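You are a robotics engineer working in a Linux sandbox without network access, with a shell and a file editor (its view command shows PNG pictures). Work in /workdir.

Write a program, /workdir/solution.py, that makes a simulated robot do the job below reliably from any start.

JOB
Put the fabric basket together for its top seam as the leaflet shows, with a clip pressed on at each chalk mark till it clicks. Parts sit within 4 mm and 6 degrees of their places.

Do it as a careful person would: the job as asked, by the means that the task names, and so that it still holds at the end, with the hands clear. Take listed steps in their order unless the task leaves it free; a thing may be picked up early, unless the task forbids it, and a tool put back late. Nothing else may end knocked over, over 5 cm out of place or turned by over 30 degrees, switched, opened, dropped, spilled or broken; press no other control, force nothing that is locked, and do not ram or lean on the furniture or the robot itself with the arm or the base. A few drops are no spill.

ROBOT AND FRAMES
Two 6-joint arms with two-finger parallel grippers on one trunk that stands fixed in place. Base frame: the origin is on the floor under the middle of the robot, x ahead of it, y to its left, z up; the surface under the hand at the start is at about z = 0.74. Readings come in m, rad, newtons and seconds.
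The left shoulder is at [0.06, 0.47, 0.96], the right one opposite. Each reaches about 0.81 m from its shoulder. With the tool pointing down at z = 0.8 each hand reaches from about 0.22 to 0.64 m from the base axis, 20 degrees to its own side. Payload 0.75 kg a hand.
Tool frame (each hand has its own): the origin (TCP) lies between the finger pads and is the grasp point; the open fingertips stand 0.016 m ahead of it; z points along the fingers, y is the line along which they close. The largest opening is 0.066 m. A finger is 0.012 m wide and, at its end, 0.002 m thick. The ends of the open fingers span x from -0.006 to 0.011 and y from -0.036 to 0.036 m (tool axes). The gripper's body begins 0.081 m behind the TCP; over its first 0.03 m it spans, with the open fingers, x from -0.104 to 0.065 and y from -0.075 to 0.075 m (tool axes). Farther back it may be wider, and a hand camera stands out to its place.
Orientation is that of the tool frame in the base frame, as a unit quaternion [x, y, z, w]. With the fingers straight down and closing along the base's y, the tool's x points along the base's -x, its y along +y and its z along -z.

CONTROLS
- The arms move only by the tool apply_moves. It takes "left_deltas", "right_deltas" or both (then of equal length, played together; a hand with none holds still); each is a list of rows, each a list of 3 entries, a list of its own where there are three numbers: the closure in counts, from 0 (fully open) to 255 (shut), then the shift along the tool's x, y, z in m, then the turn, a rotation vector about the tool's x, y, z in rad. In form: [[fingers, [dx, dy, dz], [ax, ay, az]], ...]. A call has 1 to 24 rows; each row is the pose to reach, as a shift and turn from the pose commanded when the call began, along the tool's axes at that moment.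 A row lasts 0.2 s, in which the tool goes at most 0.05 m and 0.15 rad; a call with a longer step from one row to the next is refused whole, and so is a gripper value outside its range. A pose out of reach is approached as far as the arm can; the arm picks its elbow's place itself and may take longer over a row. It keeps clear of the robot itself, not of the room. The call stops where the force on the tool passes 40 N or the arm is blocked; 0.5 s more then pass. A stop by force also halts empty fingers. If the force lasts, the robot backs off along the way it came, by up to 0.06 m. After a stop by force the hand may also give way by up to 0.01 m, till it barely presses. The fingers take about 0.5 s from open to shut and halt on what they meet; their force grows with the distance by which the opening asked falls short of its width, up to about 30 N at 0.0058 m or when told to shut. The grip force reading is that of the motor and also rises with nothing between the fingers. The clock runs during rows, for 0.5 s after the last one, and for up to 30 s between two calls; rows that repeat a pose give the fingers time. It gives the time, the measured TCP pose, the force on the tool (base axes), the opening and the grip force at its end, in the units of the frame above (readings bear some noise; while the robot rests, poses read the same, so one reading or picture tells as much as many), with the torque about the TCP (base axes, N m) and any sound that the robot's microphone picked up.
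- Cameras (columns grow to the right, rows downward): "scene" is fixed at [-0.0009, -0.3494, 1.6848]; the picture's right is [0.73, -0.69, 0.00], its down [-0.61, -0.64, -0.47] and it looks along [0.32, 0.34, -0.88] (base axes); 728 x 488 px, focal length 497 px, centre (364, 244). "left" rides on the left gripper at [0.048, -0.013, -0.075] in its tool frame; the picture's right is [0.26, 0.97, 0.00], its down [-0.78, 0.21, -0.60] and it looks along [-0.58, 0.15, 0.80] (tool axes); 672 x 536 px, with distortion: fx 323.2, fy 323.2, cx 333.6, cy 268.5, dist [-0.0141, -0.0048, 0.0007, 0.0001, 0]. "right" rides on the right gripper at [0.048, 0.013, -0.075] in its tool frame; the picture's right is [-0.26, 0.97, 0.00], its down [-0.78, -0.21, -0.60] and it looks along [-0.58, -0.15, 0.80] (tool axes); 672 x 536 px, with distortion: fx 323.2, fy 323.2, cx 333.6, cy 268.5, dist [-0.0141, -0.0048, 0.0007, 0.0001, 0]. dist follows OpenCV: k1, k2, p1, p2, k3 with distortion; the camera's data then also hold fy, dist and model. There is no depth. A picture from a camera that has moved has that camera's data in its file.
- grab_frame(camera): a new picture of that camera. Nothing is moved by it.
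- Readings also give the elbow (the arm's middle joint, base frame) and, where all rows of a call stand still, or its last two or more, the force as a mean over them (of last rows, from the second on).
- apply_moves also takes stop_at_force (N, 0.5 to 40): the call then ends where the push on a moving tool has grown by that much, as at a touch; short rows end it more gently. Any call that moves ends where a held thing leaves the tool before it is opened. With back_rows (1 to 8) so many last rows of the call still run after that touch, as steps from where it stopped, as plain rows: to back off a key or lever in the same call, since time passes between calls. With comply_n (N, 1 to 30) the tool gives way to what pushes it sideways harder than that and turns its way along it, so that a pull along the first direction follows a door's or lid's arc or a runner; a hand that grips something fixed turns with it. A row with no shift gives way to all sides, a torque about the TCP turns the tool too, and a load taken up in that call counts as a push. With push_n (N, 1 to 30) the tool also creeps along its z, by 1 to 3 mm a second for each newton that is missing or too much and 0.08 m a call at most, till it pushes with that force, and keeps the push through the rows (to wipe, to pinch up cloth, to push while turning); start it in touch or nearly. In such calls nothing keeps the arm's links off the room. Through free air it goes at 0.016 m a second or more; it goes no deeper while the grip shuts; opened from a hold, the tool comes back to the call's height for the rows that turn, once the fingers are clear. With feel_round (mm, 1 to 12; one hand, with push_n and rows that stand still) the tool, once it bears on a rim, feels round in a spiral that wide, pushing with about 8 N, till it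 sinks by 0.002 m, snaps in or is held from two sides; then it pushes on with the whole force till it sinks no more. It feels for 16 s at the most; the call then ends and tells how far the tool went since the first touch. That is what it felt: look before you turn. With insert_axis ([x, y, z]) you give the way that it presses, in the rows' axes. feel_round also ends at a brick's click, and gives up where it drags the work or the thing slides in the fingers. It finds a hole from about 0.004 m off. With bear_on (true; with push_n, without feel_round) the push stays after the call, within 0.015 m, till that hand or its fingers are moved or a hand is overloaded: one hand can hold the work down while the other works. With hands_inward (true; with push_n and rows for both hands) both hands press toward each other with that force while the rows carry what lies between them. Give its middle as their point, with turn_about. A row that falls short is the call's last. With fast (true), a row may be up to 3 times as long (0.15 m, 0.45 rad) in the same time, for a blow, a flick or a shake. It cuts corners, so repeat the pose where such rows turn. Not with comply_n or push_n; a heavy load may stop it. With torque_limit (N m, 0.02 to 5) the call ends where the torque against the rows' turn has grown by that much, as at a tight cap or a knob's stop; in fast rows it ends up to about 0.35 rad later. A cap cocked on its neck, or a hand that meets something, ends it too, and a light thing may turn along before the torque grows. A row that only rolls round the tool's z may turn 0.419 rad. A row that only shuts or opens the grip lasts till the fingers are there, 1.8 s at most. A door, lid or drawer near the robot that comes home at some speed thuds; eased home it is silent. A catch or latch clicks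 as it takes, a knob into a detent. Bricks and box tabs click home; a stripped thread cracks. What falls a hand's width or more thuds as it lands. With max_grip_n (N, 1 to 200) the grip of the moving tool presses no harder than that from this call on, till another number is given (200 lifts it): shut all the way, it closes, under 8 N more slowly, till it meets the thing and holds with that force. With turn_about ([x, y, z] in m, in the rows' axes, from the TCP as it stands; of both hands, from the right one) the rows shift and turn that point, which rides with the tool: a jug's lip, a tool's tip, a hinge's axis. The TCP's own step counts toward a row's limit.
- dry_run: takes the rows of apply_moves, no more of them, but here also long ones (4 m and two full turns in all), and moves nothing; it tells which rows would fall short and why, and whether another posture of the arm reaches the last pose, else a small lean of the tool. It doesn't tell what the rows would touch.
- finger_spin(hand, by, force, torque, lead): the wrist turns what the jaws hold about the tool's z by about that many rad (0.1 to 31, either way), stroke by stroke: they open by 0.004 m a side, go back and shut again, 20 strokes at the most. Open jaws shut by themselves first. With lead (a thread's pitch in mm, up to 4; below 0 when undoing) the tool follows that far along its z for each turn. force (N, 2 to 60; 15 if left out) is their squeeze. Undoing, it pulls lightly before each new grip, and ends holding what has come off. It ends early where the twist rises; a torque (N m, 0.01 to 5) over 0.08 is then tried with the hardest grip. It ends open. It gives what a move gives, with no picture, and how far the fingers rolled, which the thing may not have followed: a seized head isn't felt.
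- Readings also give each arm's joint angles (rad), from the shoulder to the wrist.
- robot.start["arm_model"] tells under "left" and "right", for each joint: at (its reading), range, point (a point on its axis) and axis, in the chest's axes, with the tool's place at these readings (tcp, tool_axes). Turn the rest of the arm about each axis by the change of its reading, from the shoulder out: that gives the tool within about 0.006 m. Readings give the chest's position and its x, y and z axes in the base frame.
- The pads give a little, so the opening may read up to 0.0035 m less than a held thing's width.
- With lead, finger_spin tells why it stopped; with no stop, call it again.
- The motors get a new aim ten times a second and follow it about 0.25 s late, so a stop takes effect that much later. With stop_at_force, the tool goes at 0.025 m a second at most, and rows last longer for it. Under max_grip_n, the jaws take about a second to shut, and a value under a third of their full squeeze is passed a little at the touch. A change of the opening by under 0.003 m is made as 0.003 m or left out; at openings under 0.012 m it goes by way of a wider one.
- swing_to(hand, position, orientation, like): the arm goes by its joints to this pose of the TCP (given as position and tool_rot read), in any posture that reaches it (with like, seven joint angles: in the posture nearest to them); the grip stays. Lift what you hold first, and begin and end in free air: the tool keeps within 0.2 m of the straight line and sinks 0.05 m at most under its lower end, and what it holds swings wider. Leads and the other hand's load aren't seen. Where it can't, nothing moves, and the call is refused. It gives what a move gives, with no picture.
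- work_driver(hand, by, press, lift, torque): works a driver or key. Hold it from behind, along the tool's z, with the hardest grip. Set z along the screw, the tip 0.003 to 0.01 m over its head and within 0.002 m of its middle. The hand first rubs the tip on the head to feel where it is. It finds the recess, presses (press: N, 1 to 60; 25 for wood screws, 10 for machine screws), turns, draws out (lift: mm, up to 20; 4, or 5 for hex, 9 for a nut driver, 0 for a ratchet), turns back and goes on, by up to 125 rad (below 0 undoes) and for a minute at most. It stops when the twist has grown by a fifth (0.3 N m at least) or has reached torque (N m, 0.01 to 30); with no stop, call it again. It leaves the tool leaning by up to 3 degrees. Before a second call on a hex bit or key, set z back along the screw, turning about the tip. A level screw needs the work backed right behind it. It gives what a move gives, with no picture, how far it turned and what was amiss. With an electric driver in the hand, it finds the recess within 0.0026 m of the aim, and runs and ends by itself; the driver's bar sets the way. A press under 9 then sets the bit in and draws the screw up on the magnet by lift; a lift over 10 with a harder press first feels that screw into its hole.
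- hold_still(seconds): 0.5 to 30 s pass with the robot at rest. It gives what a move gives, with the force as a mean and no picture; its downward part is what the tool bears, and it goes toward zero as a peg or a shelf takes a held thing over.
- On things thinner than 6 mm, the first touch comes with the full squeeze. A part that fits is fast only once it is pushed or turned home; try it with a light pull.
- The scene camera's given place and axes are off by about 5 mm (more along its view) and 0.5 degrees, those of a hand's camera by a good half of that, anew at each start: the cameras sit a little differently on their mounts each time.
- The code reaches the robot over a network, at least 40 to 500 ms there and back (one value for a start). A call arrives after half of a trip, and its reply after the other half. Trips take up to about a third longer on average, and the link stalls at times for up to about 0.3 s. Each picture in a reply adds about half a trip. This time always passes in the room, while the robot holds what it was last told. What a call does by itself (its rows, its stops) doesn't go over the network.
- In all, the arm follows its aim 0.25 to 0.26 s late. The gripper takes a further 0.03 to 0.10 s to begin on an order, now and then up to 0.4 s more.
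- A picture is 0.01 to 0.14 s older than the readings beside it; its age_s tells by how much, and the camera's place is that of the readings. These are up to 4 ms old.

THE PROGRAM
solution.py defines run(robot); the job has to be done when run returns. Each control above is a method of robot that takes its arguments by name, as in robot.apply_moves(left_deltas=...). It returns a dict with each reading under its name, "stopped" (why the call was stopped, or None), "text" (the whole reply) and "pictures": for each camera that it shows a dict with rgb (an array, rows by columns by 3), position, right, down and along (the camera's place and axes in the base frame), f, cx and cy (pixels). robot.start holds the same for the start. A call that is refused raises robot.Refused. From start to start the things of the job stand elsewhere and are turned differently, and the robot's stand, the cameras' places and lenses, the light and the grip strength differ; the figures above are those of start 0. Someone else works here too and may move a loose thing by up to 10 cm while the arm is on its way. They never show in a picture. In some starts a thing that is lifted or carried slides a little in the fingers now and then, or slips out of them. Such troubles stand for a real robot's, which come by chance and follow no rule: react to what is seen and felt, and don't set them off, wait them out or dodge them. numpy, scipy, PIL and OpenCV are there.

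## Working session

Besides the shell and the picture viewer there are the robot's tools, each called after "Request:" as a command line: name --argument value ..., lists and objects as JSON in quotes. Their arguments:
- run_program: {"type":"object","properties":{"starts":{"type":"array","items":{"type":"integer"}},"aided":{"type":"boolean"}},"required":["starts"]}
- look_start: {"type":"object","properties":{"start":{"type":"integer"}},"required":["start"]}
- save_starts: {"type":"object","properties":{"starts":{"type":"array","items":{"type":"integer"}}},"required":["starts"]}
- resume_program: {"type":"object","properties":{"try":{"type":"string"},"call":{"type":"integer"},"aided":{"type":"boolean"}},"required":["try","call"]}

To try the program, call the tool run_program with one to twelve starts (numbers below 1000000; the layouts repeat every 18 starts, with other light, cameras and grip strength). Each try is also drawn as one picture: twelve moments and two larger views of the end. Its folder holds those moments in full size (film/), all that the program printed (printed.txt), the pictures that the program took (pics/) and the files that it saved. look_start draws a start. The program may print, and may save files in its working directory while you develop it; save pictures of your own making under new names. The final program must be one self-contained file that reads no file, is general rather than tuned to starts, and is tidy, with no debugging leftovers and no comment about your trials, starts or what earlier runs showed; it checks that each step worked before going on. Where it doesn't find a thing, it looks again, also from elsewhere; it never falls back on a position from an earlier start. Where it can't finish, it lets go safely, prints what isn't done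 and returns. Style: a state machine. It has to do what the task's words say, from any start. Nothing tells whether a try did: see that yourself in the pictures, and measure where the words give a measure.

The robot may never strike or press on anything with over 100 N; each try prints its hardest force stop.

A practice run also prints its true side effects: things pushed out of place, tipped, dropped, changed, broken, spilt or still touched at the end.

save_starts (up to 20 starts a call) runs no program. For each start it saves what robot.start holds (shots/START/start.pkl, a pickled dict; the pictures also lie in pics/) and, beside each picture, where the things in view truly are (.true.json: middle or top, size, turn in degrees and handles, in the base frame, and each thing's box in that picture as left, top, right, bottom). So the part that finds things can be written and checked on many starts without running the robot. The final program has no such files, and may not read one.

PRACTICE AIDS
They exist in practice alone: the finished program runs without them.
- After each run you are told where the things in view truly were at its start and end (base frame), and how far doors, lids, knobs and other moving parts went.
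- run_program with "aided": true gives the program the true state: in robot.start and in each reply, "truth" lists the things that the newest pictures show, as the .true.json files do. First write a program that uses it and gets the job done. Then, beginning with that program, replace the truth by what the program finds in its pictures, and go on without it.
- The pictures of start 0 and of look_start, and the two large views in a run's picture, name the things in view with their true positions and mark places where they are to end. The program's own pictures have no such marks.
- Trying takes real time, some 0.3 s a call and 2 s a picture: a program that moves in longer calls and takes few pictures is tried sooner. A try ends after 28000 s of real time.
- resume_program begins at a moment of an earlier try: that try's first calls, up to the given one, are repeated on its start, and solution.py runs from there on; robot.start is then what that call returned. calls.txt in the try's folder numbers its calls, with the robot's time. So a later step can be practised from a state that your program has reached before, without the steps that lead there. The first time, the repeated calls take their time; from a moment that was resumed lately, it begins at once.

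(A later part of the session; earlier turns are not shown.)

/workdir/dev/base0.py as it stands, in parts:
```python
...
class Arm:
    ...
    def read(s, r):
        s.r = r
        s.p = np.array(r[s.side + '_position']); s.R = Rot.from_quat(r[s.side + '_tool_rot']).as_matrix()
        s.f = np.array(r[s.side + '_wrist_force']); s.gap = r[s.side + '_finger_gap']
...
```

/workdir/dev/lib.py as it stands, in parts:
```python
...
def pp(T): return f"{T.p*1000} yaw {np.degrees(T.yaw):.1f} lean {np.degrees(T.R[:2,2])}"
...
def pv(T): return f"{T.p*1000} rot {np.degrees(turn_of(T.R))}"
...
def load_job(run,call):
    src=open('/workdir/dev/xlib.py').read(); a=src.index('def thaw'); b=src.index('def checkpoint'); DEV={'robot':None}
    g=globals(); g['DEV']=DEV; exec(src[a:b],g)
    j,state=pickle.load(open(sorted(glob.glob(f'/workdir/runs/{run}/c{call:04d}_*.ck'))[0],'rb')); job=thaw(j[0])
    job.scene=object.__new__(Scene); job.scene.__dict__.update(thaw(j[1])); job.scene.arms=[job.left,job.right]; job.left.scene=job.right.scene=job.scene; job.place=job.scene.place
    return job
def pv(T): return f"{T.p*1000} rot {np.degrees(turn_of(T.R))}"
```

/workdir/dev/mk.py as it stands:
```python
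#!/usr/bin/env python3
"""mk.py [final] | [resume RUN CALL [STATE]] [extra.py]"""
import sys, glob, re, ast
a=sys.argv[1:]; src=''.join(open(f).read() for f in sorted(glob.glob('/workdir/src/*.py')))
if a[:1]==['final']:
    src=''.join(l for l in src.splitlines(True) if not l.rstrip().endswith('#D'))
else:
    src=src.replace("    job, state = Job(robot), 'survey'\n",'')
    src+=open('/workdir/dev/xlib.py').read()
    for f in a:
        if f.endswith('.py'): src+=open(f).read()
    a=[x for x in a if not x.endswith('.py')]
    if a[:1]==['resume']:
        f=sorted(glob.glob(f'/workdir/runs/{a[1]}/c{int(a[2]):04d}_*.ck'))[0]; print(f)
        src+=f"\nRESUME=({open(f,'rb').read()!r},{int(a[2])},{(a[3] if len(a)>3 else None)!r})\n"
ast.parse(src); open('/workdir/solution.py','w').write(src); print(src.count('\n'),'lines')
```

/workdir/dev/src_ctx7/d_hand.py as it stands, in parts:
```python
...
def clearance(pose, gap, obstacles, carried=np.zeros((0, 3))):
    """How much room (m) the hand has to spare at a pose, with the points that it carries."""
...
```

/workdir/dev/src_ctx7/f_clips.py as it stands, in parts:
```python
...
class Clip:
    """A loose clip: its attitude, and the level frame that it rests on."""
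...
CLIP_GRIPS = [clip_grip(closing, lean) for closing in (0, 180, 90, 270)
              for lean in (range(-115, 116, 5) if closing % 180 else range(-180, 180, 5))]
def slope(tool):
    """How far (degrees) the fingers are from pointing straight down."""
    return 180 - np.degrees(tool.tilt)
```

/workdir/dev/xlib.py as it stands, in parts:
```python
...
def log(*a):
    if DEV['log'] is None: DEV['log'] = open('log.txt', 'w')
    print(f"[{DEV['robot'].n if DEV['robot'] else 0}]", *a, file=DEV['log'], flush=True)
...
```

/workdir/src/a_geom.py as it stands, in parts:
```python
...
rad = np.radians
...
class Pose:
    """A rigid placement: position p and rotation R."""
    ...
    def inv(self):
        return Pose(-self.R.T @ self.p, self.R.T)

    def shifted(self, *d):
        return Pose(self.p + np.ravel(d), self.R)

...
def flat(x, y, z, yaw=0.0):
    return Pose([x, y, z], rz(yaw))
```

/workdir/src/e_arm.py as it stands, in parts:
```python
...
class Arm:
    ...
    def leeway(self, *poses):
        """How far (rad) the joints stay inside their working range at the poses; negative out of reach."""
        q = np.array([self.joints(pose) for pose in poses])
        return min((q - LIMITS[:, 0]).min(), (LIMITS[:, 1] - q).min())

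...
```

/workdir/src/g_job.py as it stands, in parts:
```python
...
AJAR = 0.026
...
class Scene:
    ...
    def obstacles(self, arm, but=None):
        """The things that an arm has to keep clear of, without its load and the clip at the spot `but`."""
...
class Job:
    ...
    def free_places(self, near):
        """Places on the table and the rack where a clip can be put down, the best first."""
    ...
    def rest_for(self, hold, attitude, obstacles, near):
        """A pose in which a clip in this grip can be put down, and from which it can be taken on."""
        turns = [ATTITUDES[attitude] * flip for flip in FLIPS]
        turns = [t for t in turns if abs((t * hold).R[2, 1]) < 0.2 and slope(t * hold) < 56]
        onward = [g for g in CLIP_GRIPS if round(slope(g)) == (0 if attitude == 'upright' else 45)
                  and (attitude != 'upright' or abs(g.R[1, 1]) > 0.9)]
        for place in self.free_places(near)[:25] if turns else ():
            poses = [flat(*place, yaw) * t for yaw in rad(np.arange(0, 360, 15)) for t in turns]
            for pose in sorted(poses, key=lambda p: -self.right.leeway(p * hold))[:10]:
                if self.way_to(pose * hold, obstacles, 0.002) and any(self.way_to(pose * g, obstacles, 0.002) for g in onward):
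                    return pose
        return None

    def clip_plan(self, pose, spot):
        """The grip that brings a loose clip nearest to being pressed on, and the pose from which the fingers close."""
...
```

```bash
cd /workdir && cat > dev/t50.py <<'EOF'
exec(open('/workdir/dev/lib.py').read())
import time
job=load_job('026_start0',409); arm=job.right; spot=job.scene.spots[0]
clip=Clip('on its side',flat(0.33319,-0.19133,0.748,rad(96))); print(job.place['rack'].inv()(clip.middle)*1000, spot, job.scene.spots)
ob=job.scene.obstacles(arm,spot)
for g in CLIP_GRIPS:
    t=clip.pose*g
    if abs(t.R[2,1])<0.2 and slope(t)<56 and round(slope(g))%10==0: 
        print(round(slope(t)),round(slope(g)),f'{arm.leeway(t,t.shifted(0,0,0.03)):.2f}',[round(clearance(t*Pose([0,y,0]),AJAR,ob)*1000,1) for y in (0,0.003,-0.003)], [[round(clearance(t,AJAR,[o])*1000,1) for o in ob]])
EOF
python3 dev/t50.py; ls runs/026_start0 | tail -22
```

```text
[-70.1   44.51  14.47] [ 0.33 -0.19  0.76] [array([ 0.33, -0.19,  0.76]), array([ 0.25, -0.23,  0.76]), array([ 0.24, -0.09,  0.76]), array([0.33, 0.  , 0.76])]
50 140 0.29 [np.float64(-10.0), np.float64(-7.9), np.float64(-8.9)] [[np.float64(-10.0), np.float64(8.6), np.float64(8.6), np.float64(8.6), np.float64(8.6), np.float64(8.6), np.float64(8.6), np.float64(8.6), np.float64(8.6), np.float64(8.6), np.float64(8.6), np.float64(8.6), np.float64(8.6), np.float64(8.6), np.float64(8.6)]]
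40 130 0.37 [np.float64(-5.2), np.float64(-3.2), np.float64(-5.6)] [[np.float64(-5.2), np.float64(9.1), np.float64(9.1), np.float64(9.1), np.float64(9.1), np.float64(9.1), np.float64(9.1), np.float64(9.1), np.float64(9.1), np.float64(9.1), np.float64(9.1), np.float64(9.1), np.float64(9.1), np.float64(9.1), np.float64(9.1)]]
30 120 0.24 [np.float64(-4.3), np.float64(-2.4), np.float64(-5.5)] [[np.float64(-4.3), np.float64(9.8), np.float64(9.8), np.float64(9.8), np.float64(9.8), np.float64(9.8), np.float64(9.8), np.float64(9.8), np.float64(9.8), np.float64(9.8), np.float64(9.8), np.float64(9.8), np.float64(9.8), np.float64(9.8), np.float64(9.8)]]
20 110 0.20 [np.float64(-3.9), np.float64(-1.4), np.float64(-5.3)] [[np.float64(-3.9), np.float64(10.6), np.float64(10.6), np.float64(10.6), np.float64(10.6), np.float64(10.6), np.float64(10.6), np.float64(10.6), np.float64(10.6), np.float64(10.6), np.float64(10.6), np.float64(10.6), np.float64(10.6), np.float64(10.6), np.float64(10.6)]]
10 100 0.27 [np.float64(-3.5), np.float64(-1.7), np.float64(-5.4)] [[np.float64(-3.5), np.float64(11.5), np.float64(11.5), np.float64(11.5), np.float64(11.5), np.float64(11.5), np.float64(11.5), np.float64(11.5), np.float64(11.5), np.float64(11.5), np.float64(11.5), np.float64(11.5), np.float64(11.5), np.float64(11.5), np.float64(11.5)]]
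0 90 0.41 [np.float64(-3.1), np.float64(-2.1), np.float64(-5.3)] [[np.float64(-3.1), np.float64(12.5), np.float64(12.5), np.float64(12.5), np.float64(12.5), np.float64(12.5), np.float64(12.5), np.float64(12.5), np.float64(12.5), np.float64(12.5), np.float64(12.5), np.float64(12.5), np.float64(12.5), np.float64(12.5), np.float64(12.5)]]
10 80 0.58 [np.float64(-4.3), np.float64(-2.8), np.float64(-5.2)] [[np.float64(-4.3), np.float64(11.5), np.float64(11.5), np.float64(11.5), np.float64(11.5), np.float64(11.5), np.float64(11.5), np.float64(11.5), np.float64(11.5), np.float64(11.5), np.float64(11.5), np.float64(11.5), np.float64(11.5), np.float64(11.5), np.float64(11.5)]]
20 70 0.50 [np.float64(-5.6), np.float64(-3.0), np.float64(-5.4)] [[np.float64(-5.6), np.float64(10.6), np.float64(10.6), np.float64(10.6), np.float64(10.6), np.float64(10.6), np.float64(10.6), np.float64(10.6), np.float64(10.6), np.float64(10.6), np.float64(10.6), np.float64(10.6), np.float64(10.6), np.float64(10.6), np.float64(10.6)]]
30 60 0.41 [np.float64(-5.6), np.float64(-5.2), np.float64(-5.4)] [[np.float64(-5.6), np.float64(9.8), np.float64(9.8), np.float64(9.8), np.float64(9.8), np.float64(9.8), np.float64(9.8), np.float64(9.8), np.float64(9.8), np.float64(9.8), np.float64(9.8), np.float64(9.8), np.float64(9.8), np.float64(9.8), np.float64(9.8)]]
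40 50 0.30 [np.float64(-5.8), np.float64(-5.8), np.float64(-5.2)] [[np.float64(-5.8), np.float64(9.1), np.float64(9.1), np.float64(9.1), np.float64(9.1), np.float64(9.1), np.float64(6.2), np.float64(9.1), np.float64(9.1), np.float64(9.1), np.float64(9.1), np.float64(9.1), np.float64(9.1), np.float64(9.1), np.float64(9.1)]]
50 40 0.18 [np.float64(-12.8), np.float64(-12.5), np.float64(-13.2)] [[np.float64(-8.9), np.float64(-8.9), np.float64(-8.9), np.float64(-8.9), np.float64(-8.9), np.float64(-8.9), np.float64(-12.8), np.float64(-8.9), np.float64(-8.9), np.float64(-8.9), np.float64(-8.9), np.float64(-8.9), np.float64(-8.9), np.float64(-8.9), np.float64(-8.9)]]
50 40 0.20 [np.float64(-5.7), np.float64(-6.2), np.float64(-6.1)] [[np.float64(-5.7), np.float64(8.6), np.float64(8.6), np.float64(8.6), np.float64(8.6), np.float64(8.6), np.float64(8.6), np.float64(8.6), np.float64(8.6), np.float64(8.6), np.float64(8.6), np.float64(8.6), np.float64(8.6), np.float64(8.6), np.float64(8.6)]]
40 50 0.27 [np.float64(-5.7), np.float64(-5.3), np.float64(-6.0)] [[np.float64(-5.7), np.float64(9.1), np.float64(9.1), np.float64(9.1), np.float64(9.1), np.float64(9.1), np.float64(9.1), np.float64(9.1), np.float64(9.1), np.float64(9.1), np.float64(9.1), np.float64(9.1), np.float64(9.1), np.float64(9.1), np.float64(9.1)]]
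30 60 0.31 [np.float64(-5.6), np.float64(-5.4), np.float64(-4.3)] [[np.float64(-5.6), np.float64(9.8), np.float64(9.8), np.float64(9.8), np.float64(9.8), np.float64(9.8), np.float64(9.8), np.float64(9.8), np.float64(9.8), np.float64(9.8), np.float64(9.8), np.float64(9.8), np.float64(9.8), np.float64(9.8), np.float64(9.8)]]
20 70 0.38 [np.float64(-5.7), np.float64(-5.3), np.float64(-2.9)] [[np.float64(-5.7), np.float64(10.6), np.float64(10.6), np.float64(10.6), np.float64(10.6), np.float64(10.6), np.float64(10.6), np.float64(10.6), np.float64(10.6), np.float64(10.6), np.float64(10.6), np.float64(10.6), np.float64(10.6), np.float64(10.6), np.float64(10.6)]]
10 80 0.50 [np.float64(-4.1), np.float64(-5.3), np.float64(-2.7)] [[np.float64(-4.1), np.float64(11.5), np.float64(11.5), np.float64(11.5), np.float64(11.5), np.float64(11.5), np.float64(11.5), np.float64(11.5), np.float64(11.5), np.float64(11.5), np.float64(11.5), np.float64(11.5), np.float64(11.5), np.float64(11.5), np.float64(11.5)]]
0 90 0.40 [np.float64(-3.0), np.float64(-5.4), np.float64(-2.1)] [[np.float64(-3.0), np.float64(12.5), np.float64(12.5), np.float64(12.5), np.float64(12.5), np.float64(12.5), np.float64(12.5), np.float64(12.5), np.float64(12.5), np.float64(12.5), np.float64(12.5), np.float64(12.5), np.float64(12.5), np.float64(12.5), np.float64(12.5)]]
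10 100 0.27 [np.float64(-3.4), np.float64(-5.3), np.float64(-1.6)] [[np.float64(-3.4), np.float64(11.5), np.float64(11.5), np.float64(11.5), np.float64(11.5), np.float64(11.5), np.float64(11.5), np.float64(11.5), np.float64(11.5), np.float64(11.5), np.float64(11.5), np.float64(11.5), np.float64(11.5), np.float64(11.5), np.float64(11.5)]]
20 110 0.20 [np.float64(-3.7), np.float64(-5.4), np.float64(-1.4)] [[np.float64(-3.7), np.float64(10.6), np.float64(10.6), np.float64(10.6), np.float64(10.6), np.float64(10.6), np.float64(10.6), np.float64(10.6), np.float64(10.6), np.float64(10.6), np.float64(10.6), np.float64(10.6), np.float64(10.6), np.float64(10.6), np.float64(10.6)]]
30 120 0.24 [np.float64(-5.2), np.float64(-5.6), np.float64(-2.3)] [[np.float64(-5.2), np.float64(9.8), np.float64(9.8), np.float64(9.8), np.float64(9.8), np.float64(9.8), np.float64(9.8), np.float64(9.8), np.float64(9.8), np.float64(9.8), np.float64(9.8), np.float64(9.8), np.float64(9.8), np.float64(9.8), np.float64(9.8)]]
40 130 0.37 [np.float64(-5.8), np.float64(-7.8), np.float64(-4.3)] [[np.float64(-5.8), np.float64(9.1), np.float64(9.1), np.float64(9.1), np.float64(9.1), np.float64(9.1), np.float64(9.1), np.float64(9.1), np.float64(9.1), np.float64(9.1), np.float64(9.1), np.float64(9.1), np.float64(9.1), np.float64(9.1), np.float64(9.1)]]
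50 140 0.42 [np.float64(-9.0), np.float64(-9.5), np.float64(-9.0)] [[np.float64(-9.0), np.float64(-8.9), np.float64(-8.9), np.float64(-8.9), np.float64(-8.9), np.float64(-8.9), np.float64(-8.9), np.float64(-8.9), np.float64(-8.9), np.float64(-8.9), np.float64(-8.9), np.float64(-8.9), np.float64(-8.9), np.float64(-8.9), np.float64(-8.9)]]
d0388_clip.pkl
d0394_clip.jpg
d0394_clip.pkl
d0399_rack.jpg
d0399_rack.pkl
d0401_spots.jpg
d0401_spots.pkl
d0403_spots.jpg
d0403_spots.pkl
d0407_rack.jpg
d0407_rack.pkl
d0409_spots.jpg
d0409_spots.pkl
d0413_clip.jpg
d0413_clip.pkl
film
film.png
log.txt
moves.pkl
pics
printed.txt
solution.py
```

```bash
cd /workdir && sed -i 's/if self.way_to(pose \* hold, obstacles, 0.002) and any(self.way_to(pose \* g, obstacles, 0.002) for g in onward):/if self.way_to(pose * hold, obstacles) and any(self.way_to(pose * g, obstacles) for g in onward):/' src/g_job.py && cat > dev/t50.py <<'EOF'
exec(open('/workdir/dev/lib.py').read())
import time
job=load_job('026_start0',409); arm=job.right; spot=job.scene.spots[0]
clip=Clip('on its side',flat(0.33319,-0.19133,0.748,rad(96)))
t=time.time(); hold,way=job.clip_plan(clip.pose,spot); print(pv(hold),pv(way),slope(hold),slope(clip.pose*hold),time.time()-t)
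ob=job.scene.obstacles(arm,spot)
for a in ('upright','on its side'):
    t=time.time(); r=job.rest_for(hold,a,ob,spot); print(a,r and pv(r),time.time()-t)
print(np.round(np.array(job.free_places(spot))[:25]*1000), pp(job.bench), pp(job.place['rack']))
EOF
python3 dev/t50.py
```

```text
[-14.18   0.    15.97] rot [147.45  -0.   103.24] [-14.18   3.    15.97] rot [147.45  -0.   103.24] 70.0 20.0 0.41045379638671875
upright None 0.001283884048461914
on its side [392.55 -35.38 747.53] rot [ 119.27   15.7  -119.27] 0.16422700881958008
[[ 302.  -54.  741.]
 [ 326.  -50.  741.]
 [ 351.  -45.  741.]
 [ 375.  -40.  741.]
 [ 297.  -30.  741.]
 [ 400.  -35.  741.]
 [ 324. -187.  749.]
 [ 370.  -15.  741.]
 [ 277.  -59.  741.]
 [ 329. -212.  749.]
 [ 424.  -30.  741.]
 [ 395.  -11.  741.]
 [ 320. -163.  749.]
 [ 419.   -6.  741.]
 [ 334. -237.  749.]
 [ 381. -176.  749.]
 [ 386. -201.  749.]
 [ 315. -138.  749.]
 [ 377. -152.  749.]
 [ 272.  -35.  741.]
 [ 391. -225.  749.]
 [ 339. -261.  749.]
 [ 372. -127.  749.]
 [ 299. -432.  741.]
 [ 396. -250.  749.]] [ 450.   -480.36  740.  ] yaw 0.0 lean [0. 0.] [ 410.5  -221.63  740.53] yaw 11.0 lean [0. 0.]
```

```bash
cd /workdir && python3 dev/mk.py && python3 dev/names.py
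```

```text
1973 lines
attr? shot __dict__ 1937
unused run
unused __mul__
unused __call__
unused __getattr__
```

Request:
run_program --starts '[0,6,9,13,4,17]' --aided true

```text
start 0: the program ran to its end; ended at 270 s after 138 calls; force stops 0; side effects: none; picture: runs/030_start0/film.png
truly, at the start (base frame, m): basket shell middle [0.435, 0.065, 0.79], turned -92.0 degrees; striped lining middle [0.47, 0.367, 0.796], turned -99.0 degrees; base pad middle [0.322, 0.39, 0.765], turned -99.0 degrees; long stiffener middle [0.523, -0.148, 0.794], turned -90.0 degrees; short stiffener middle [0.522, -0.3, 0.777], turned -90.0 degrees; basket handle middle [0.419, -0.138, 0.8], turned -90.0 degrees; long stiffener middle [0.473, -0.148, 0.794], turned -90.0 degrees; short stiffener middle [0.472, -0.3, 0.777], turned -90.0 degrees; basket handle middle [0.419, -0.282, 0.8], turned -90.0 degrees; binding clip middle [0.325, 0.012, 0.749], turned -173.0 degrees; binding clip middle [0.335, -0.157, 0.764], turned 87.0 degrees; binding clip middle [0.359, -0.24, 0.769], turned -90.0 degrees; binding clip middle [0.367, -0.354, 0.764], turned 47.0 degrees; binding clip middle [0.245, -0.09, 0.756], turned -21.0 degrees; binding clip middle [0.25, -0.223, 0.756], turned 94.0 degrees; binding clip middle [0.279, -0.244, 0.764], turned -5.0 degrees
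truly, at the end (base frame, m): basket shell middle [0.438, 0.06, 0.79], turned -92.0 degrees; striped lining middle [0.468, 0.367, 0.796], turned -99.0 degrees; base pad middle [0.322, 0.39, 0.765], turned -99.0 degrees; long stiffener middle [0.523, -0.148, 0.794], turned -90.0 degrees; short stiffener middle [0.522, -0.3, 0.777], turned -90.0 degrees; basket handle middle [0.419, -0.138, 0.8], turned -90.0 degrees; long stiffener middle [0.473, -0.148, 0.794], turned -90.0 degrees; short stiffener middle [0.472, -0.3, 0.777], turned -90.0 degrees; basket handle middle [0.419, -0.282, 0.8], turned -90.0 degrees; binding clip middle [0.325, 0.012, 0.749], turned -173.0 degrees; binding clip middle [0.335, -0.157, 0.764], turned 87.0 degrees; binding clip middle [0.359, -0.24, 0.769], turned -90.0 degrees; binding clip middle [0.367, -0.354, 0.764], turned 47.0 degrees; binding clip middle [0.245, -0.09, 0.756], turned -21.0 degrees; binding clip middle [0.25, -0.223, 0.756], turned 94.0 degrees; binding clip middle [0.279, -0.244, 0.764], turned -5.0 degrees
Setback in lower_lining: it does not go in
Setback in lower_lining: it does not go in
Setback in lower_lining: it does not go in
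Setback in put_insert: the basket is not where it was
Setback in put_insert: the basket is not where it was
Setback in put_insert: the basket is not where it was
Setback in put_insert: the basket is not where it was
Setback in put_insert: the basket is not where it was
Setback in put_insert: the basket is not where it was
Not done: lining, pad, long stiffener, long stiffener, short stiffener, short stiffener, handle, handle, clip, clip, clip, clip, clip, clip, clip, clip

start 6: the program ran to its end; ended at 1291 s after 536 calls; force stops 2, the hardest at 64 N; side effects: none; picture: runs/030_start6/film.png
truly, at the start (base frame, m): basket shell middle [0.507, 0.08, 0.79], turned -90.0 degrees; striped lining middle [0.583, 0.353, 0.796], turned -88.0 degrees; base pad middle [0.415, 0.32, 0.765], turned -88.0 degrees; long stiffener middle [0.623, -0.148, 0.794], turned -90.0 degrees; short stiffener middle [0.622, -0.3, 0.777], turned -90.0 degrees; basket handle middle [0.519, -0.138, 0.8], turned -90.0 degrees; long stiffener middle [0.573, -0.148, 0.794], turned -90.0 degrees; short stiffener middle [0.572, -0.3, 0.777], turned -90.0 degrees; basket handle middle [0.519, -0.282, 0.8], turned -90.0 degrees; binding clip middle [0.51, -0.043, 0.756], turned -77.0 degrees; binding clip middle [0.48, -0.132, 0.764], turned -98.0 degrees; binding clip middle [0.459, -0.24, 0.769], turned -90.0 degrees; binding clip middle [0.436, -0.31, 0.764], turned 20.0 degrees; binding clip middle [0.43, -0.019, 0.748], turned 3.0 degrees; binding clip middle [0.343, -0.172, 0.749], turned -60.0 degrees; binding clip middle [0.366, -0.219, 0.764], turned 135.0 degrees
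truly, at the end (base frame, m): basket shell middle [0.373, -0.495, 0.79], turned -133.0 degrees; striped lining middle [0.373, -0.494, 0.792], turned -133.0 degrees; base pad middle [0.373, -0.496, 0.765], turned 47.0 degrees; long stiffener middle [0.42, -0.539, 0.79], turned 47.0 degrees; basket handle middle [0.311, -0.561, 0.854], turned 137.0 degrees; long stiffener middle [0.325, -0.45, 0.79], turned 47.0 degrees; basket handle middle [0.435, -0.428, 0.854], turned -43.0 degrees; binding clip middle [0.311, -0.466, 0.839], turned 46.0 degrees; binding clip middle [0.282, -0.496, 0.838], turned -134.0 degrees; binding clip middle [0.435, -0.524, 0.838], turned -134.0 degrees; binding clip middle [0.421, -0.019, 0.749], turned 17.0 degrees; binding clip middle [0.342, -0.172, 0.749], turned -60.0 degrees; binding clip middle [0.463, -0.493, 0.838], turned -133.0 degrees; binding clip middle [0.406, -0.555, 0.838], turned 47.0 degrees; basket parts board middle [0.509, 0.351, 0.744], turned -88.0 degrees; basket parts board middle [0.505, -0.21, 0.756], turned -90.0 degrees
Setback in lower_lining: it does not go in
Setback in lower_sheet: it does not go in
Setback in take_clip: there is no room to take this clip
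Setback in press_clip: the clip has not clicked
Setback in press_clip: the basket is not where it was
Setback in find_basket: stopped in row 12 (right hand): the held thing left the tool; the commanded pose is now the measured one
Setback in take_clip: stopped in row 11 (right hand): the force on the tool passed its limit at 64 N (the readings are from after the stop); the commanded pose is now the measured one
Setback in take_clip: there is no room to take this clip
Setback in take_clip: there is no room to take this clip
Setback in take_clip: stopped in row 16 (right hand): the force on the tool passed its limit at 57 N (the readings are from after the stop); the commanded pose is now the measured one
Setback in take_clip: there is no room to take this clip
Setback in take_clip: there is no room to take this clip
Not done: clip, clip, clip

start 9: the program ran to its end; ended at 282 s after 154 calls; force stops 0; side effects: none; picture: runs/030_start9/film.png
truly, at the start (base frame, m): basket shell middle [0.463, 0.027, 0.79], turned -116.0 degrees; striped lining middle [0.518, 0.317, 0.796], turned -95.0 degrees; base pad middle [0.369, 0.329, 0.765], turned -95.0 degrees; long stiffener middle [0.573, -0.198, 0.794], turned -90.0 degrees; short stiffener middle [0.572, -0.35, 0.777], turned -90.0 degrees; basket handle middle [0.469, -0.188, 0.8], turned -90.0 degrees; long stiffener middle [0.523, -0.198, 0.794], turned -90.0 degrees; short stiffener middle [0.522, -0.35, 0.777], turned -90.0 degrees; basket handle middle [0.469, -0.332, 0.8], turned -90.0 degrees; binding clip middle [0.443, -0.162, 0.764], turned 172.0 degrees; binding clip middle [0.39, -0.253, 0.764], turned -162.0 degrees; binding clip middle [0.409, -0.29, 0.769], turned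 -90.0 degrees; binding clip middle [0.394, -0.359, 0.764], turned -43.0 degrees; binding clip middle [0.291, -0.162, 0.756], turned -22.0 degrees; binding clip middle [0.299, -0.273, 0.756], turned 156.0 degrees; binding clip middle [0.368, -0.319, 0.764], turned -168.0 degrees
truly, at the end (base frame, m): basket shell middle [0.459, 0.028, 0.79], turned -115.0 degrees; striped lining middle [0.46, 0.028, 0.792], turned -115.0 degrees; base pad middle [0.46, 0.027, 0.765], turned -115.0 degrees; long stiffener middle [0.573, -0.198, 0.794], turned -90.0 degrees; short stiffener middle [0.572, -0.35, 0.777], turned -90.0 degrees; basket handle middle [0.469, -0.188, 0.8], turned -90.0 degrees; long stiffener middle [0.523, -0.198, 0.794], turned -90.0 degrees; short stiffener middle [0.522, -0.35, 0.777], turned -90.0 degrees; basket handle middle [0.469, -0.332, 0.8], turned -90.0 degrees; binding clip middle [0.443, -0.162, 0.764], turned 172.0 degrees; binding clip middle [0.39, -0.253, 0.764], turned -162.0 degrees; binding clip middle [0.409, -0.29, 0.769], turned -90.0 degrees; binding clip middle [0.394, -0.359, 0.764], turned -43.0 degrees; binding clip middle [0.291, -0.162, 0.756], turned -22.0 degrees; binding clip middle [0.299, -0.273, 0.756], turned 156.0 degrees; binding clip middle [0.368, -0.319, 0.764], turned -168.0 degrees
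Setback in put_insert: the basket is not where it was
Setback in put_insert: the basket is not where it was
Setback in put_basket: the part does not hang in the hand as it should
Setback in put_basket: the part does not hang in the hand as it should
Setback in put_basket: the part does not hang in the hand as it should
Setback in put_basket: the part does not hang in the hand as it should
Setback in put_basket: the part does not hang in the hand as it should
Setback in put_basket: the part does not hang in the hand as it should
Setback in put_basket: the part does not hang in the hand as it should
Setback in put_basket: the part does not hang in the hand as it should
Setback in put_basket: the part does not hang in the hand as it should
Not done: long stiffener, long stiffener, short stiffener, short stiffener, handle, handle, clip, clip, clip, clip, clip, clip, clip, clip

start 13: the program ran to its end; ended at 1400 s after 568 calls; force stops 0; side effects: none; picture: runs/030_start13/film.png
truly, at the start (base frame, m): basket shell middle [0.445, 0.053, 0.79], turned -98.0 degrees; striped lining middle [0.557, 0.411, 0.796], turned 9.0 degrees; base pad middle [0.373, 0.385, 0.765], turned -96.0 degrees; long stiffener middle [0.573, -0.198, 0.794], turned -90.0 degrees; short stiffener middle [0.572, -0.35, 0.777], turned -90.0 degrees; basket handle middle [0.469, -0.188, 0.8], turned -90.0 degrees; long stiffener middle [0.523, -0.198, 0.794], turned -90.0 degrees; short stiffener middle [0.522, -0.35, 0.777], turned -90.0 degrees; basket handle middle [0.469, -0.332, 0.8], turned -90.0 degrees; binding clip middle [0.372, -0.136, 0.764], turned 142.0 degrees; binding clip middle [0.436, -0.202, 0.764], turned -77.0 degrees; binding clip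 middle [0.409, -0.29, 0.769], turned -90.0 degrees; binding clip middle [0.349, -0.443, 0.747], turned -76.0 degrees; binding clip middle [0.328, -0.127, 0.764], turned -141.0 degrees; binding clip middle [0.325, -0.242, 0.764], turned 32.0 degrees; binding clip middle [0.288, -0.312, 0.749], turned -86.0 degrees
truly, at the end (base frame, m): basket shell middle [0.48, -0.516, 0.79], turned 177.0 degrees; striped lining middle [0.48, -0.516, 0.792], turned 177.0 degrees; base pad middle [0.48, -0.518, 0.765], turned 177.0 degrees; long stiffener middle [0.477, -0.581, 0.79], turned 177.0 degrees; short stiffener middle [0.391, -0.513, 0.773], turned -93.0 degrees; basket handle middle [0.39, -0.511, 0.854], turned -93.0 degrees; long stiffener middle [0.484, -0.451, 0.79], turned -3.0 degrees; short stiffener middle [0.57, -0.52, 0.773], turned -93.0 degrees; basket handle middle [0.572, -0.52, 0.854], turned -93.0 degrees; binding clip middle [0.421, -0.448, 0.838], turned -3.0 degrees; binding clip middle [0.54, -0.585, 0.838], turned -4.0 degrees; binding clip middle [0.456, -0.58, 0.838], turned 176.0 degrees; binding clip middle [0.287, -0.477, 0.747], turned 175.0 degrees; binding clip middle [0.463, -0.45, 0.838], turned 177.0 degrees; binding clip middle [0.498, -0.583, 0.838], turned -3.0 degrees; binding clip middle [0.288, -0.312, 0.749], turned -86.0 degrees
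Setback in put_insert: the basket is not where it was
Setback in lower_sheet: it does not go in
Setback in lower_sheet: it does not go in
Setback in take_clip: there is no room to take this clip
Setback in take_clip: there is no room to take this clip
Setback in take_clip: there is no clip at this spot
Setback in take_clip: there is no room to take this clip
Setback in take_clip: there is no room to take this clip
Setback in take_clip: there is no room to take this clip
Setback in take_clip: there is no room to take this clip
Setback in take_clip: there is no room to take this clip
Setback in take_clip: there is no room to take this clip
Setback in take_clip: there is no room to take this clip
Setback in take_clip: there is no room to take this clip
Not done: clip, clip

start 4: the program ran to its end; ended at 1050 s after 503 calls; force stops 0; side effects: none; picture: runs/030_start4/film.png
truly, at the start (base frame, m): basket shell middle [0.496, 0.075, 0.79], turned -76.0 degrees; striped lining middle [0.571, 0.364, 0.796], turned -93.0 degrees; base pad middle [0.422, 0.372, 0.765], turned -93.0 degrees; long stiffener middle [0.623, -0.148, 0.794], turned -90.0 degrees; short stiffener middle [0.622, -0.3, 0.777], turned -90.0 degrees; basket handle middle [0.519, -0.138, 0.8], turned -90.0 degrees; long stiffener middle [0.573, -0.148, 0.794], turned -90.0 degrees; short stiffener middle [0.572, -0.3, 0.777], turned -90.0 degrees; basket handle middle [0.519, -0.282, 0.8], turned -90.0 degrees; binding clip middle [0.46, -0.078, 0.764], turned -126.0 degrees; binding clip middle [0.459, -0.18, 0.769], turned -90.0 degrees; binding clip middle [0.459, -0.24, 0.769], turned -90.0 degrees; binding clip middle [0.439, -0.27, 0.764], turned -6.0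 degrees; binding clip middle [0.333, -0.074, 0.756], turned -166.0 degrees; binding clip middle [0.419, -0.15, 0.764], turned 92.0 degrees; binding clip middle [0.376, -0.198, 0.764], turned -93.0 degrees
truly, at the end (base frame, m): basket shell middle [0.457, -0.468, 0.79], turned -180.0 degrees; striped lining middle [0.457, -0.468, 0.792], turned -180.0 degrees; base pad middle [0.457, -0.469, 0.765], turned 1.0 degrees; long stiffener middle [0.457, -0.533, 0.79], turned 0.0 degrees; short stiffener middle [0.367, -0.469, 0.773], turned 90.0 degrees; basket handle middle [0.366, -0.469, 0.854], turned 90.0 degrees; long stiffener middle [0.456, -0.403, 0.79], turned 0.0 degrees; basket handle middle [0.548, -0.467, 0.854], turned -90.0 degrees; binding clip middle [0.478, -0.403, 0.838], turned -180.0 degrees; binding clip middle [0.394, -0.403, 0.838], turned 0.0 degrees; binding clip middle [0.478, -0.533, 0.838], turned 180.0 degrees; binding clip middle [0.394, -0.533, 0.838], turned 179.0 degrees; binding clip middle [0.52, -0.403, 0.838], turned -1.0 degrees; binding clip middle [0.436, -0.403, 0.838], turned 0.0 degrees; binding clip middle [0.52, -0.533, 0.838], turned 180.0 degrees; binding clip middle [0.436, -0.533, 0.838], turned 0.0 degrees
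Setback in press_clip: the basket is not where it was

start 17: the program ran to its end; ended at 1571 s after 805 calls; force stops 0; side effects: none; picture: runs/030_start17/film.png
truly, at the start (base frame, m): basket shell middle [0.485, 0.047, 0.79], turned -86.0 degrees; striped lining middle [0.562, 0.321, 0.796], turned -86.0 degrees; base pad middle [0.381, 0.315, 0.765], turned -88.0 degrees; long stiffener middle [0.573, -0.198, 0.794], turned -90.0 degrees; short stiffener middle [0.572, -0.35, 0.777], turned -90.0 degrees; basket handle middle [0.469, -0.188, 0.8], turned -90.0 degrees; long stiffener middle [0.523, -0.198, 0.794], turned -90.0 degrees; short stiffener middle [0.522, -0.35, 0.777], turned -90.0 degrees; basket handle middle [0.469, -0.332, 0.8], turned -90.0 degrees; binding clip middle [0.423, -0.09, 0.756], turned -5.0 degrees; binding clip middle [0.409, -0.23, 0.769], turned -90.0 degrees; binding clip middle [0.409, -0.29, 0.769], turned -90.0 degrees; binding clip middle [0.409, -0.35, 0.769], turned -90.0 degrees; binding clip middle [0.332, -0.121, 0.764], turned -142.0 degrees; binding clip middle [0.39, -0.161, 0.764], turned 41.0 degrees; binding clip middle [0.286, -0.263, 0.747], turned 120.0 degrees
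truly, at the end (base frame, m): basket shell middle [0.45, -0.526, 0.79], turned 0.0 degrees; striped lining middle [0.449, -0.526, 0.792], turned 0.0 degrees; base pad middle [0.449, -0.526, 0.765], turned 0.0 degrees; long stiffener middle [0.45, -0.591, 0.79], turned 180.0 degrees; basket handle middle [0.359, -0.526, 0.854], turned -90.0 degrees; long stiffener middle [0.45, -0.461, 0.79], turned 0.0 degrees; basket handle middle [0.541, -0.525, 0.854], turned -90.0 degrees; binding clip middle [0.471, -0.461, 0.838], turned -1.0 degrees; binding clip middle [0.513, -0.591, 0.838], turned 180.0 degrees; binding clip middle [0.471, -0.591, 0.838], turned 180.0 degrees; binding clip middle [0.387, -0.591, 0.838], turned 180.0 degrees; binding clip middle [0.429, -0.461, 0.838], turned 180.0 degrees; binding clip middle [0.387, -0.461, 0.838], turned 0.0 degrees; binding clip middle [0.513, -0.461, 0.838], turned 0.0 degrees; binding clip middle [0.429, -0.591, 0.838], turned 0.0 degrees; basket parts board middle [0.457, 0.318, 0.744], turned -88.0 degrees
Setback in lower_sheet: it does not go in
Setback in lower_sheet: it does not go in
Setback in lower_sheet: stopped in row 11 (right hand): the force on the tool changed by as much as was asked; the commanded pose now lies on the row's line, as far along as the tool got
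Setback in put_sheet: the part does not hang in the hand as it should
Setback in put_sheet: the part does not hang in the hand as it should
Setback in put_sheet: the part does not hang in the hand as it should
Setback in put_sheet: the part does not hang in the hand as it should
Setback in lower_sheet: the handle has missed its gap
Setback in take_clip: something is in the way
```

```bash
cd /workdir && cat > dev/l.sh <<'EOF'
#!/bin/bash
# l.sh RUN A B [grep -v pattern]
awk -v a=$2 -v b=$3 '{n=substr($1,2)+0} n>=a && n<=b' /workdir/runs/$1/log.txt | grep -v "${4:-stroke}" | sed 's/  */ /g; s/\[ /[/g' | cut -c1-${W:-150}
EOF
chmod +x dev/l.sh; dev/l.sh 030_start0 20 85; cat dev/mont.py
```

```text
[21] locate shell 0 0.89 211 [439.22 62.45 741.49] yaw 87.3 lean [-0.45 -0.01]
[21] learn [438.86 62.79 739.87] yaw 87.4 lean [-0.43 0.06] [0. -0.07 -0.13 -1.3 -1.04 -0.85]
[21] STATE take_insert t=40
[23] locate lining 0 0.95 156 [473.59 362.29 748.19] yaw 81.0 lean [-0.34 -0.06]
[26] before 0.94 166 [0.62 0.68 1.6 ] rot [-0.23 0.19 -0.03]
[29] grasp [54.3 62.3 88. ] rot [180. -0. 0.] [0.64 0.06 -0.63] rot [0.19 0.27 -0.7 ] 0.002
[30] STATE put_insert t=56
[32] in hand 0.89 73 [-0.56 1.23 0.91] rot [0.29 0.23 -0.46]
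[36] basket 0.73 74 [-0.14 -2.46 -0.17] rot [-0.03 -0.28 0.01]
[36] in hand 0.93 77 [0.06 0.01 -0.02] rot [-0.01 0.1 0.03]
[36] miss [1.19 2.79 107.16] rot [-0.02 0.24 0.05] [-2.81 0.79 107.16]
[36] TRUE basket shell [0.435, 0.065, 0.79] -92.0 0 [0.74, 0.84]
[36] TRUE striped lining [0.436, 0.065, 0.893] -93.0 0 [0.845, 0.942]
[36] TRUE base pad [0.322, 0.39, 0.765] -99.0 0 [0.748, 0.782]
[38] basket 0.95 55 [-0.07 3.82 0.23] rot [-0.01 -0.35 0.1 ]
[38] in hand 0.93 77 [0.01 0.05 0.05] rot [-0.03 0.03 -0.05]
[38] miss [-0.1 -4.23 105.95] rot [-0.23 0.02 -0.11] [4.18 -0.93 105.95]
[38] TRUE basket shell [0.435, 0.065, 0.79] -92.0 0 [0.74, 0.84]
[38] TRUE striped lining [0.439, 0.064, 0.892] -93.0 1 [0.843, 0.942]
[38] TRUE base pad [0.322, 0.39, 0.765] -99.0 0 [0.748, 0.782]
[40] basket 0.77 76 [-0.26 -4.47 -0.05] rot [-0.11 -0.34 -0.1 ]
[40] in hand 0.93 77 [0. -0. 0.06] rot [-0.04 0.06 -0.01]
[40] miss [-0.51 4.28 106.92] rot [0.08 0.15 -0.18] [-4.53 -0.94 106.9 ]
[40] TRUE basket shell [0.435, 0.065, 0.79] -92.0 0 [0.74, 0.84]
[40] TRUE striped lining [0.435, 0.063, 0.893] -93.0 1 [0.844, 0.942]
[40] TRUE base pad [0.322, 0.39, 0.765] -99.0 0 [0.748, 0.782]
[42] basket 0.86 51 [0.37 4.73 0.3 ] rot [-0.1 -0.41 -0.03]
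[42] in hand 0.89 74 [0. 0.09 -0.01] rot [-0.01 -0.01 -0.07]
[42] miss [0.06 -4.5 106.31] rot [-0.01 -0.19 -0.39] [4.28 -0.9 106.32]
[42] TRUE basket shell [0.435, 0.065, 0.79] -92.0 0 [0.74, 0.84]
[42] TRUE striped lining [0.439, 0.063, 0.893] -93.0 1 [0.843, 0.942]
[42] TRUE base pad [0.322, 0.39, 0.765] -99.0 0 [0.748, 0.782]
[42] STATE lower_lining t=74
[43] sink [0.93 -0.56 3.59] [0.43 -8.57 2.88] [0.1 0.4 5.7]
[43] SETBACK in lower_lining: it does not go in
[43] STATE recover t=77
[44] STATE put_insert t=79
[46] in hand 0.81 69 [-1.05 -0.25 0.95] rot [-0.19 0.72 -0.01]
[50] basket 0.77 74 [-0.84 -3.72 0.27] rot [-0.08 -0.34 0.24]
[50] in hand 0.94 80 [0.04 0.12 -0.27] rot [0.09 0.09 0.08]
[50] miss [1.23 4.44 105.84] rot [-0.02 -0.19 -0.08] [-4.56 0.8 105.84]
[50] TRUE basket shell [0.435, 0.064, 0.79] -92.0 0 [0.74, 0.84]
[50] TRUE striped lining [0.434, 0.064, 0.893] -92.0 1 [0.843, 0.942]
[50] TRUE base pad [0.322, 0.39, 0.765] -99.0 0 [0.748, 0.782]
[52] basket 0.73 75 [-0.09 1.04 -0.15] rot [0.05 -0.5 0.2 ]
[52] in hand 0.95 80 [-0.01 0.06 -0.02] rot [-0.01 0.06 -0.05]
[52] miss [0.1 0.09 107.8 ] rot [-0.33 0.19 -0.34] [-0.02 -0.83 107.8 ]
[52] TRUE basket shell [0.435, 0.064, 0.79] -92.0 0 [0.74, 0.84]
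[52] TRUE striped lining [0.438, 0.063, 0.894] -92.0 1 [0.845, 0.943]
[52] TRUE base pad [0.322, 0.39, 0.765] -99.0 0 [0.748, 0.782]
[52] STATE lower_lining t=89
[53] sink [-0.39 -1.52 5.11] [-9.08 -8.34 -2.11] [-0.8 0.9 8. ]
[53] SETBACK in lower_lining: it does not go in
[53] STATE recover t=92
[54] STATE put_insert t=94
[56] in hand 0.93 79 [-0.57 -0.23 0.64] rot [-0.21 0.35 0.01]
[60] basket 0.80 77 [-2.63 -3.14 -0.09] rot [-0.04 -0.41 -0.1 ]
[60] in hand 0.94 79 [0.05 0.2 -0.23] rot [0.09 0.03 0.02]
[60] miss [2.73 3.15 106.72] rot [0.21 0.09 -0.05] [-3.14 2.09 106.73]
[60] TRUE basket shell [0.437, 0.061, 0.79] -92.0 0 [0.74, 0.84]
[60] TRUE striped lining [0.438, 0.063, 0.893] -92.0 1 [0.843, 0.942]
[60] TRUE base pad [0.322, 0.39, 0.765] -99.0 0 [0.748, 0.782]
[64] basket 1.00 16 [-0.7 3.49 0.11] rot [-0.07 0.1 0.11]
[64] in hand 0.92 77 [0.01 0.12 0.01] rot [0. 0.04 -0.06]
[64] miss [0.32 -4.74 109.03] rot [-0.15 -0.63 0.08] [4.62 0.33 109.03]
[64] TRUE basket shell [0.437, 0.061, 0.79] -92.0 0 [0.74, 0.84]
[64] TRUE striped lining [0.442, 0.06, 0.895] -92.0 1 [0.846, 0.945]
[64] TRUE base pad [0.322, 0.39, 0.765] -99.0 0 [0.748, 0.782]
[68] basket 0.73 70 [0.67 -3.81 -0.07] rot [0.03 -0.4 -0.13]
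[68] in hand 0.86 73 [0.05 -0. 0.02] rot [-0.04 0.03 0. ]
[68] miss [0.79 3.6 106.15] rot [0.02 0.55 -0.07] [-3.55 0.18 106.16]
[68] TRUE basket shell [0.437, 0.061, 0.79] -92.0 0 [0.74, 0.84]
[68] TRUE striped lining [0.438, 0.061, 0.891] -92.0 1 [0.842, 0.94]
[68] TRUE base pad [0.322, 0.39, 0.765] -99.0 0 [0.748, 0.782]
[72] basket 0.98 56 [0.1 3.94 0.03] rot [-0.08 -0.41 -0.05]
[72] in hand 0.93 81 [0.03 -0.05 -0.07] rot [-0.07 -0.04 -0. ]
[72] miss [-0.35 -3.1 105.48] rot [0.07 0.03 -0.04] [2.91 -1.23 105.48]
[72] TRUE basket shell [0.437, 0.061, 0.79] -92.0 0 [0.74, 0.84]
[72] TRUE striped lining [0.44, 0.06, 0.892] -92.0 1 [0.842, 0.941]
[72] TRUE base pad [0.322, 0.39, 0.765] -99.0 0 [0.748, 0.782]
[72] STATE lower_lining t=122
[73] sink [1.54 -0.93 5.15] [-3.21 -1.48 3.03] [0.6 0.6 7.2]
[73] SETBACK in lower_lining: it does not go in
[73] STATE recover t=125
[74] STATE find_basket t=126
[77] locate shell 0 0.96 216 [441.28 53.53 739.65] yaw 87.1 lean [-0.59 0.11]
[78] STATE put_insert t=139
[80] in hand 0.93 82 [-0.65 -0.03 0.45] rot [-0.13 0.53 0.01]
[82] basket 0.91 10 [3.14 2.07 0.23] rot [-0.03 0.07 0.52]
[82] SETBACK in put_insert: the basket is not where it was
[82] STATE recover t=145
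[83] STATE find_basket t=147
import cv2,sys,numpy as np
def mont(fs,out,cols=2,scale=1.0,rot=True,label=True,crop=None):
    ims=[]
    for f in fs:
        i=cv2.imread(f) if isinstance(f,str) else f
        if crop: i=i[crop[1]:crop[3],crop[0]:crop[2]]
        if rot and not (isinstance(f,str) and 'scene' in f): i=cv2.rotate(i,cv2.ROTATE_180)
        i=cv2.resize(i,None,fx=scale,fy=scale,interpolation=cv2.INTER_CUBIC if scale>1 else cv2.INTER_AREA)
        if label and isinstance(f,str): cv2.putText(i,f.split('/')[-1][:-4],(5,18),0,0.55,(0,255,255),2)
        ims.append(i)
    H=max(i.shape[0] for i in ims);W=max(i.shape[1] for i in ims)
    rows=(len(ims)+cols-1)//cols
    M=np.zeros((H*rows,W*cols,3),np.uint8)
    for k,i in enumerate(ims): M[k//cols*H:k//cols*H+i.shape[0],k%cols*W:k%cols*W+i.shape[1]]=i
    cv2.imwrite(out,M)
if __name__=='__main__':
    import argparse
    a=argparse.ArgumentParser();a.add_argument('fs',nargs='+');a.add_argument('-c',type=int,default=2);a.add_argument('-s',type=float,default=1);a.add_argument('-o',default='v/a.png');a.add_argument('-n',action='store_true');a.add_argument('--crop',default=None)
    a=a.parse_args();mont(a.fs,a.o,a.c,a.s,not a.n,crop=[int(x) for x in a.crop.split(',')] if a.crop else None)
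```

```bash
cd /workdir && R=runs/030_start0; python3 dev/mont.py $R/d0036_basket.jpg $R/d0038_basket.jpg $R/d0064_basket.jpg $R/d0082_basket.jpg -c 2 -s 0.62
```

```text
(no output)
```

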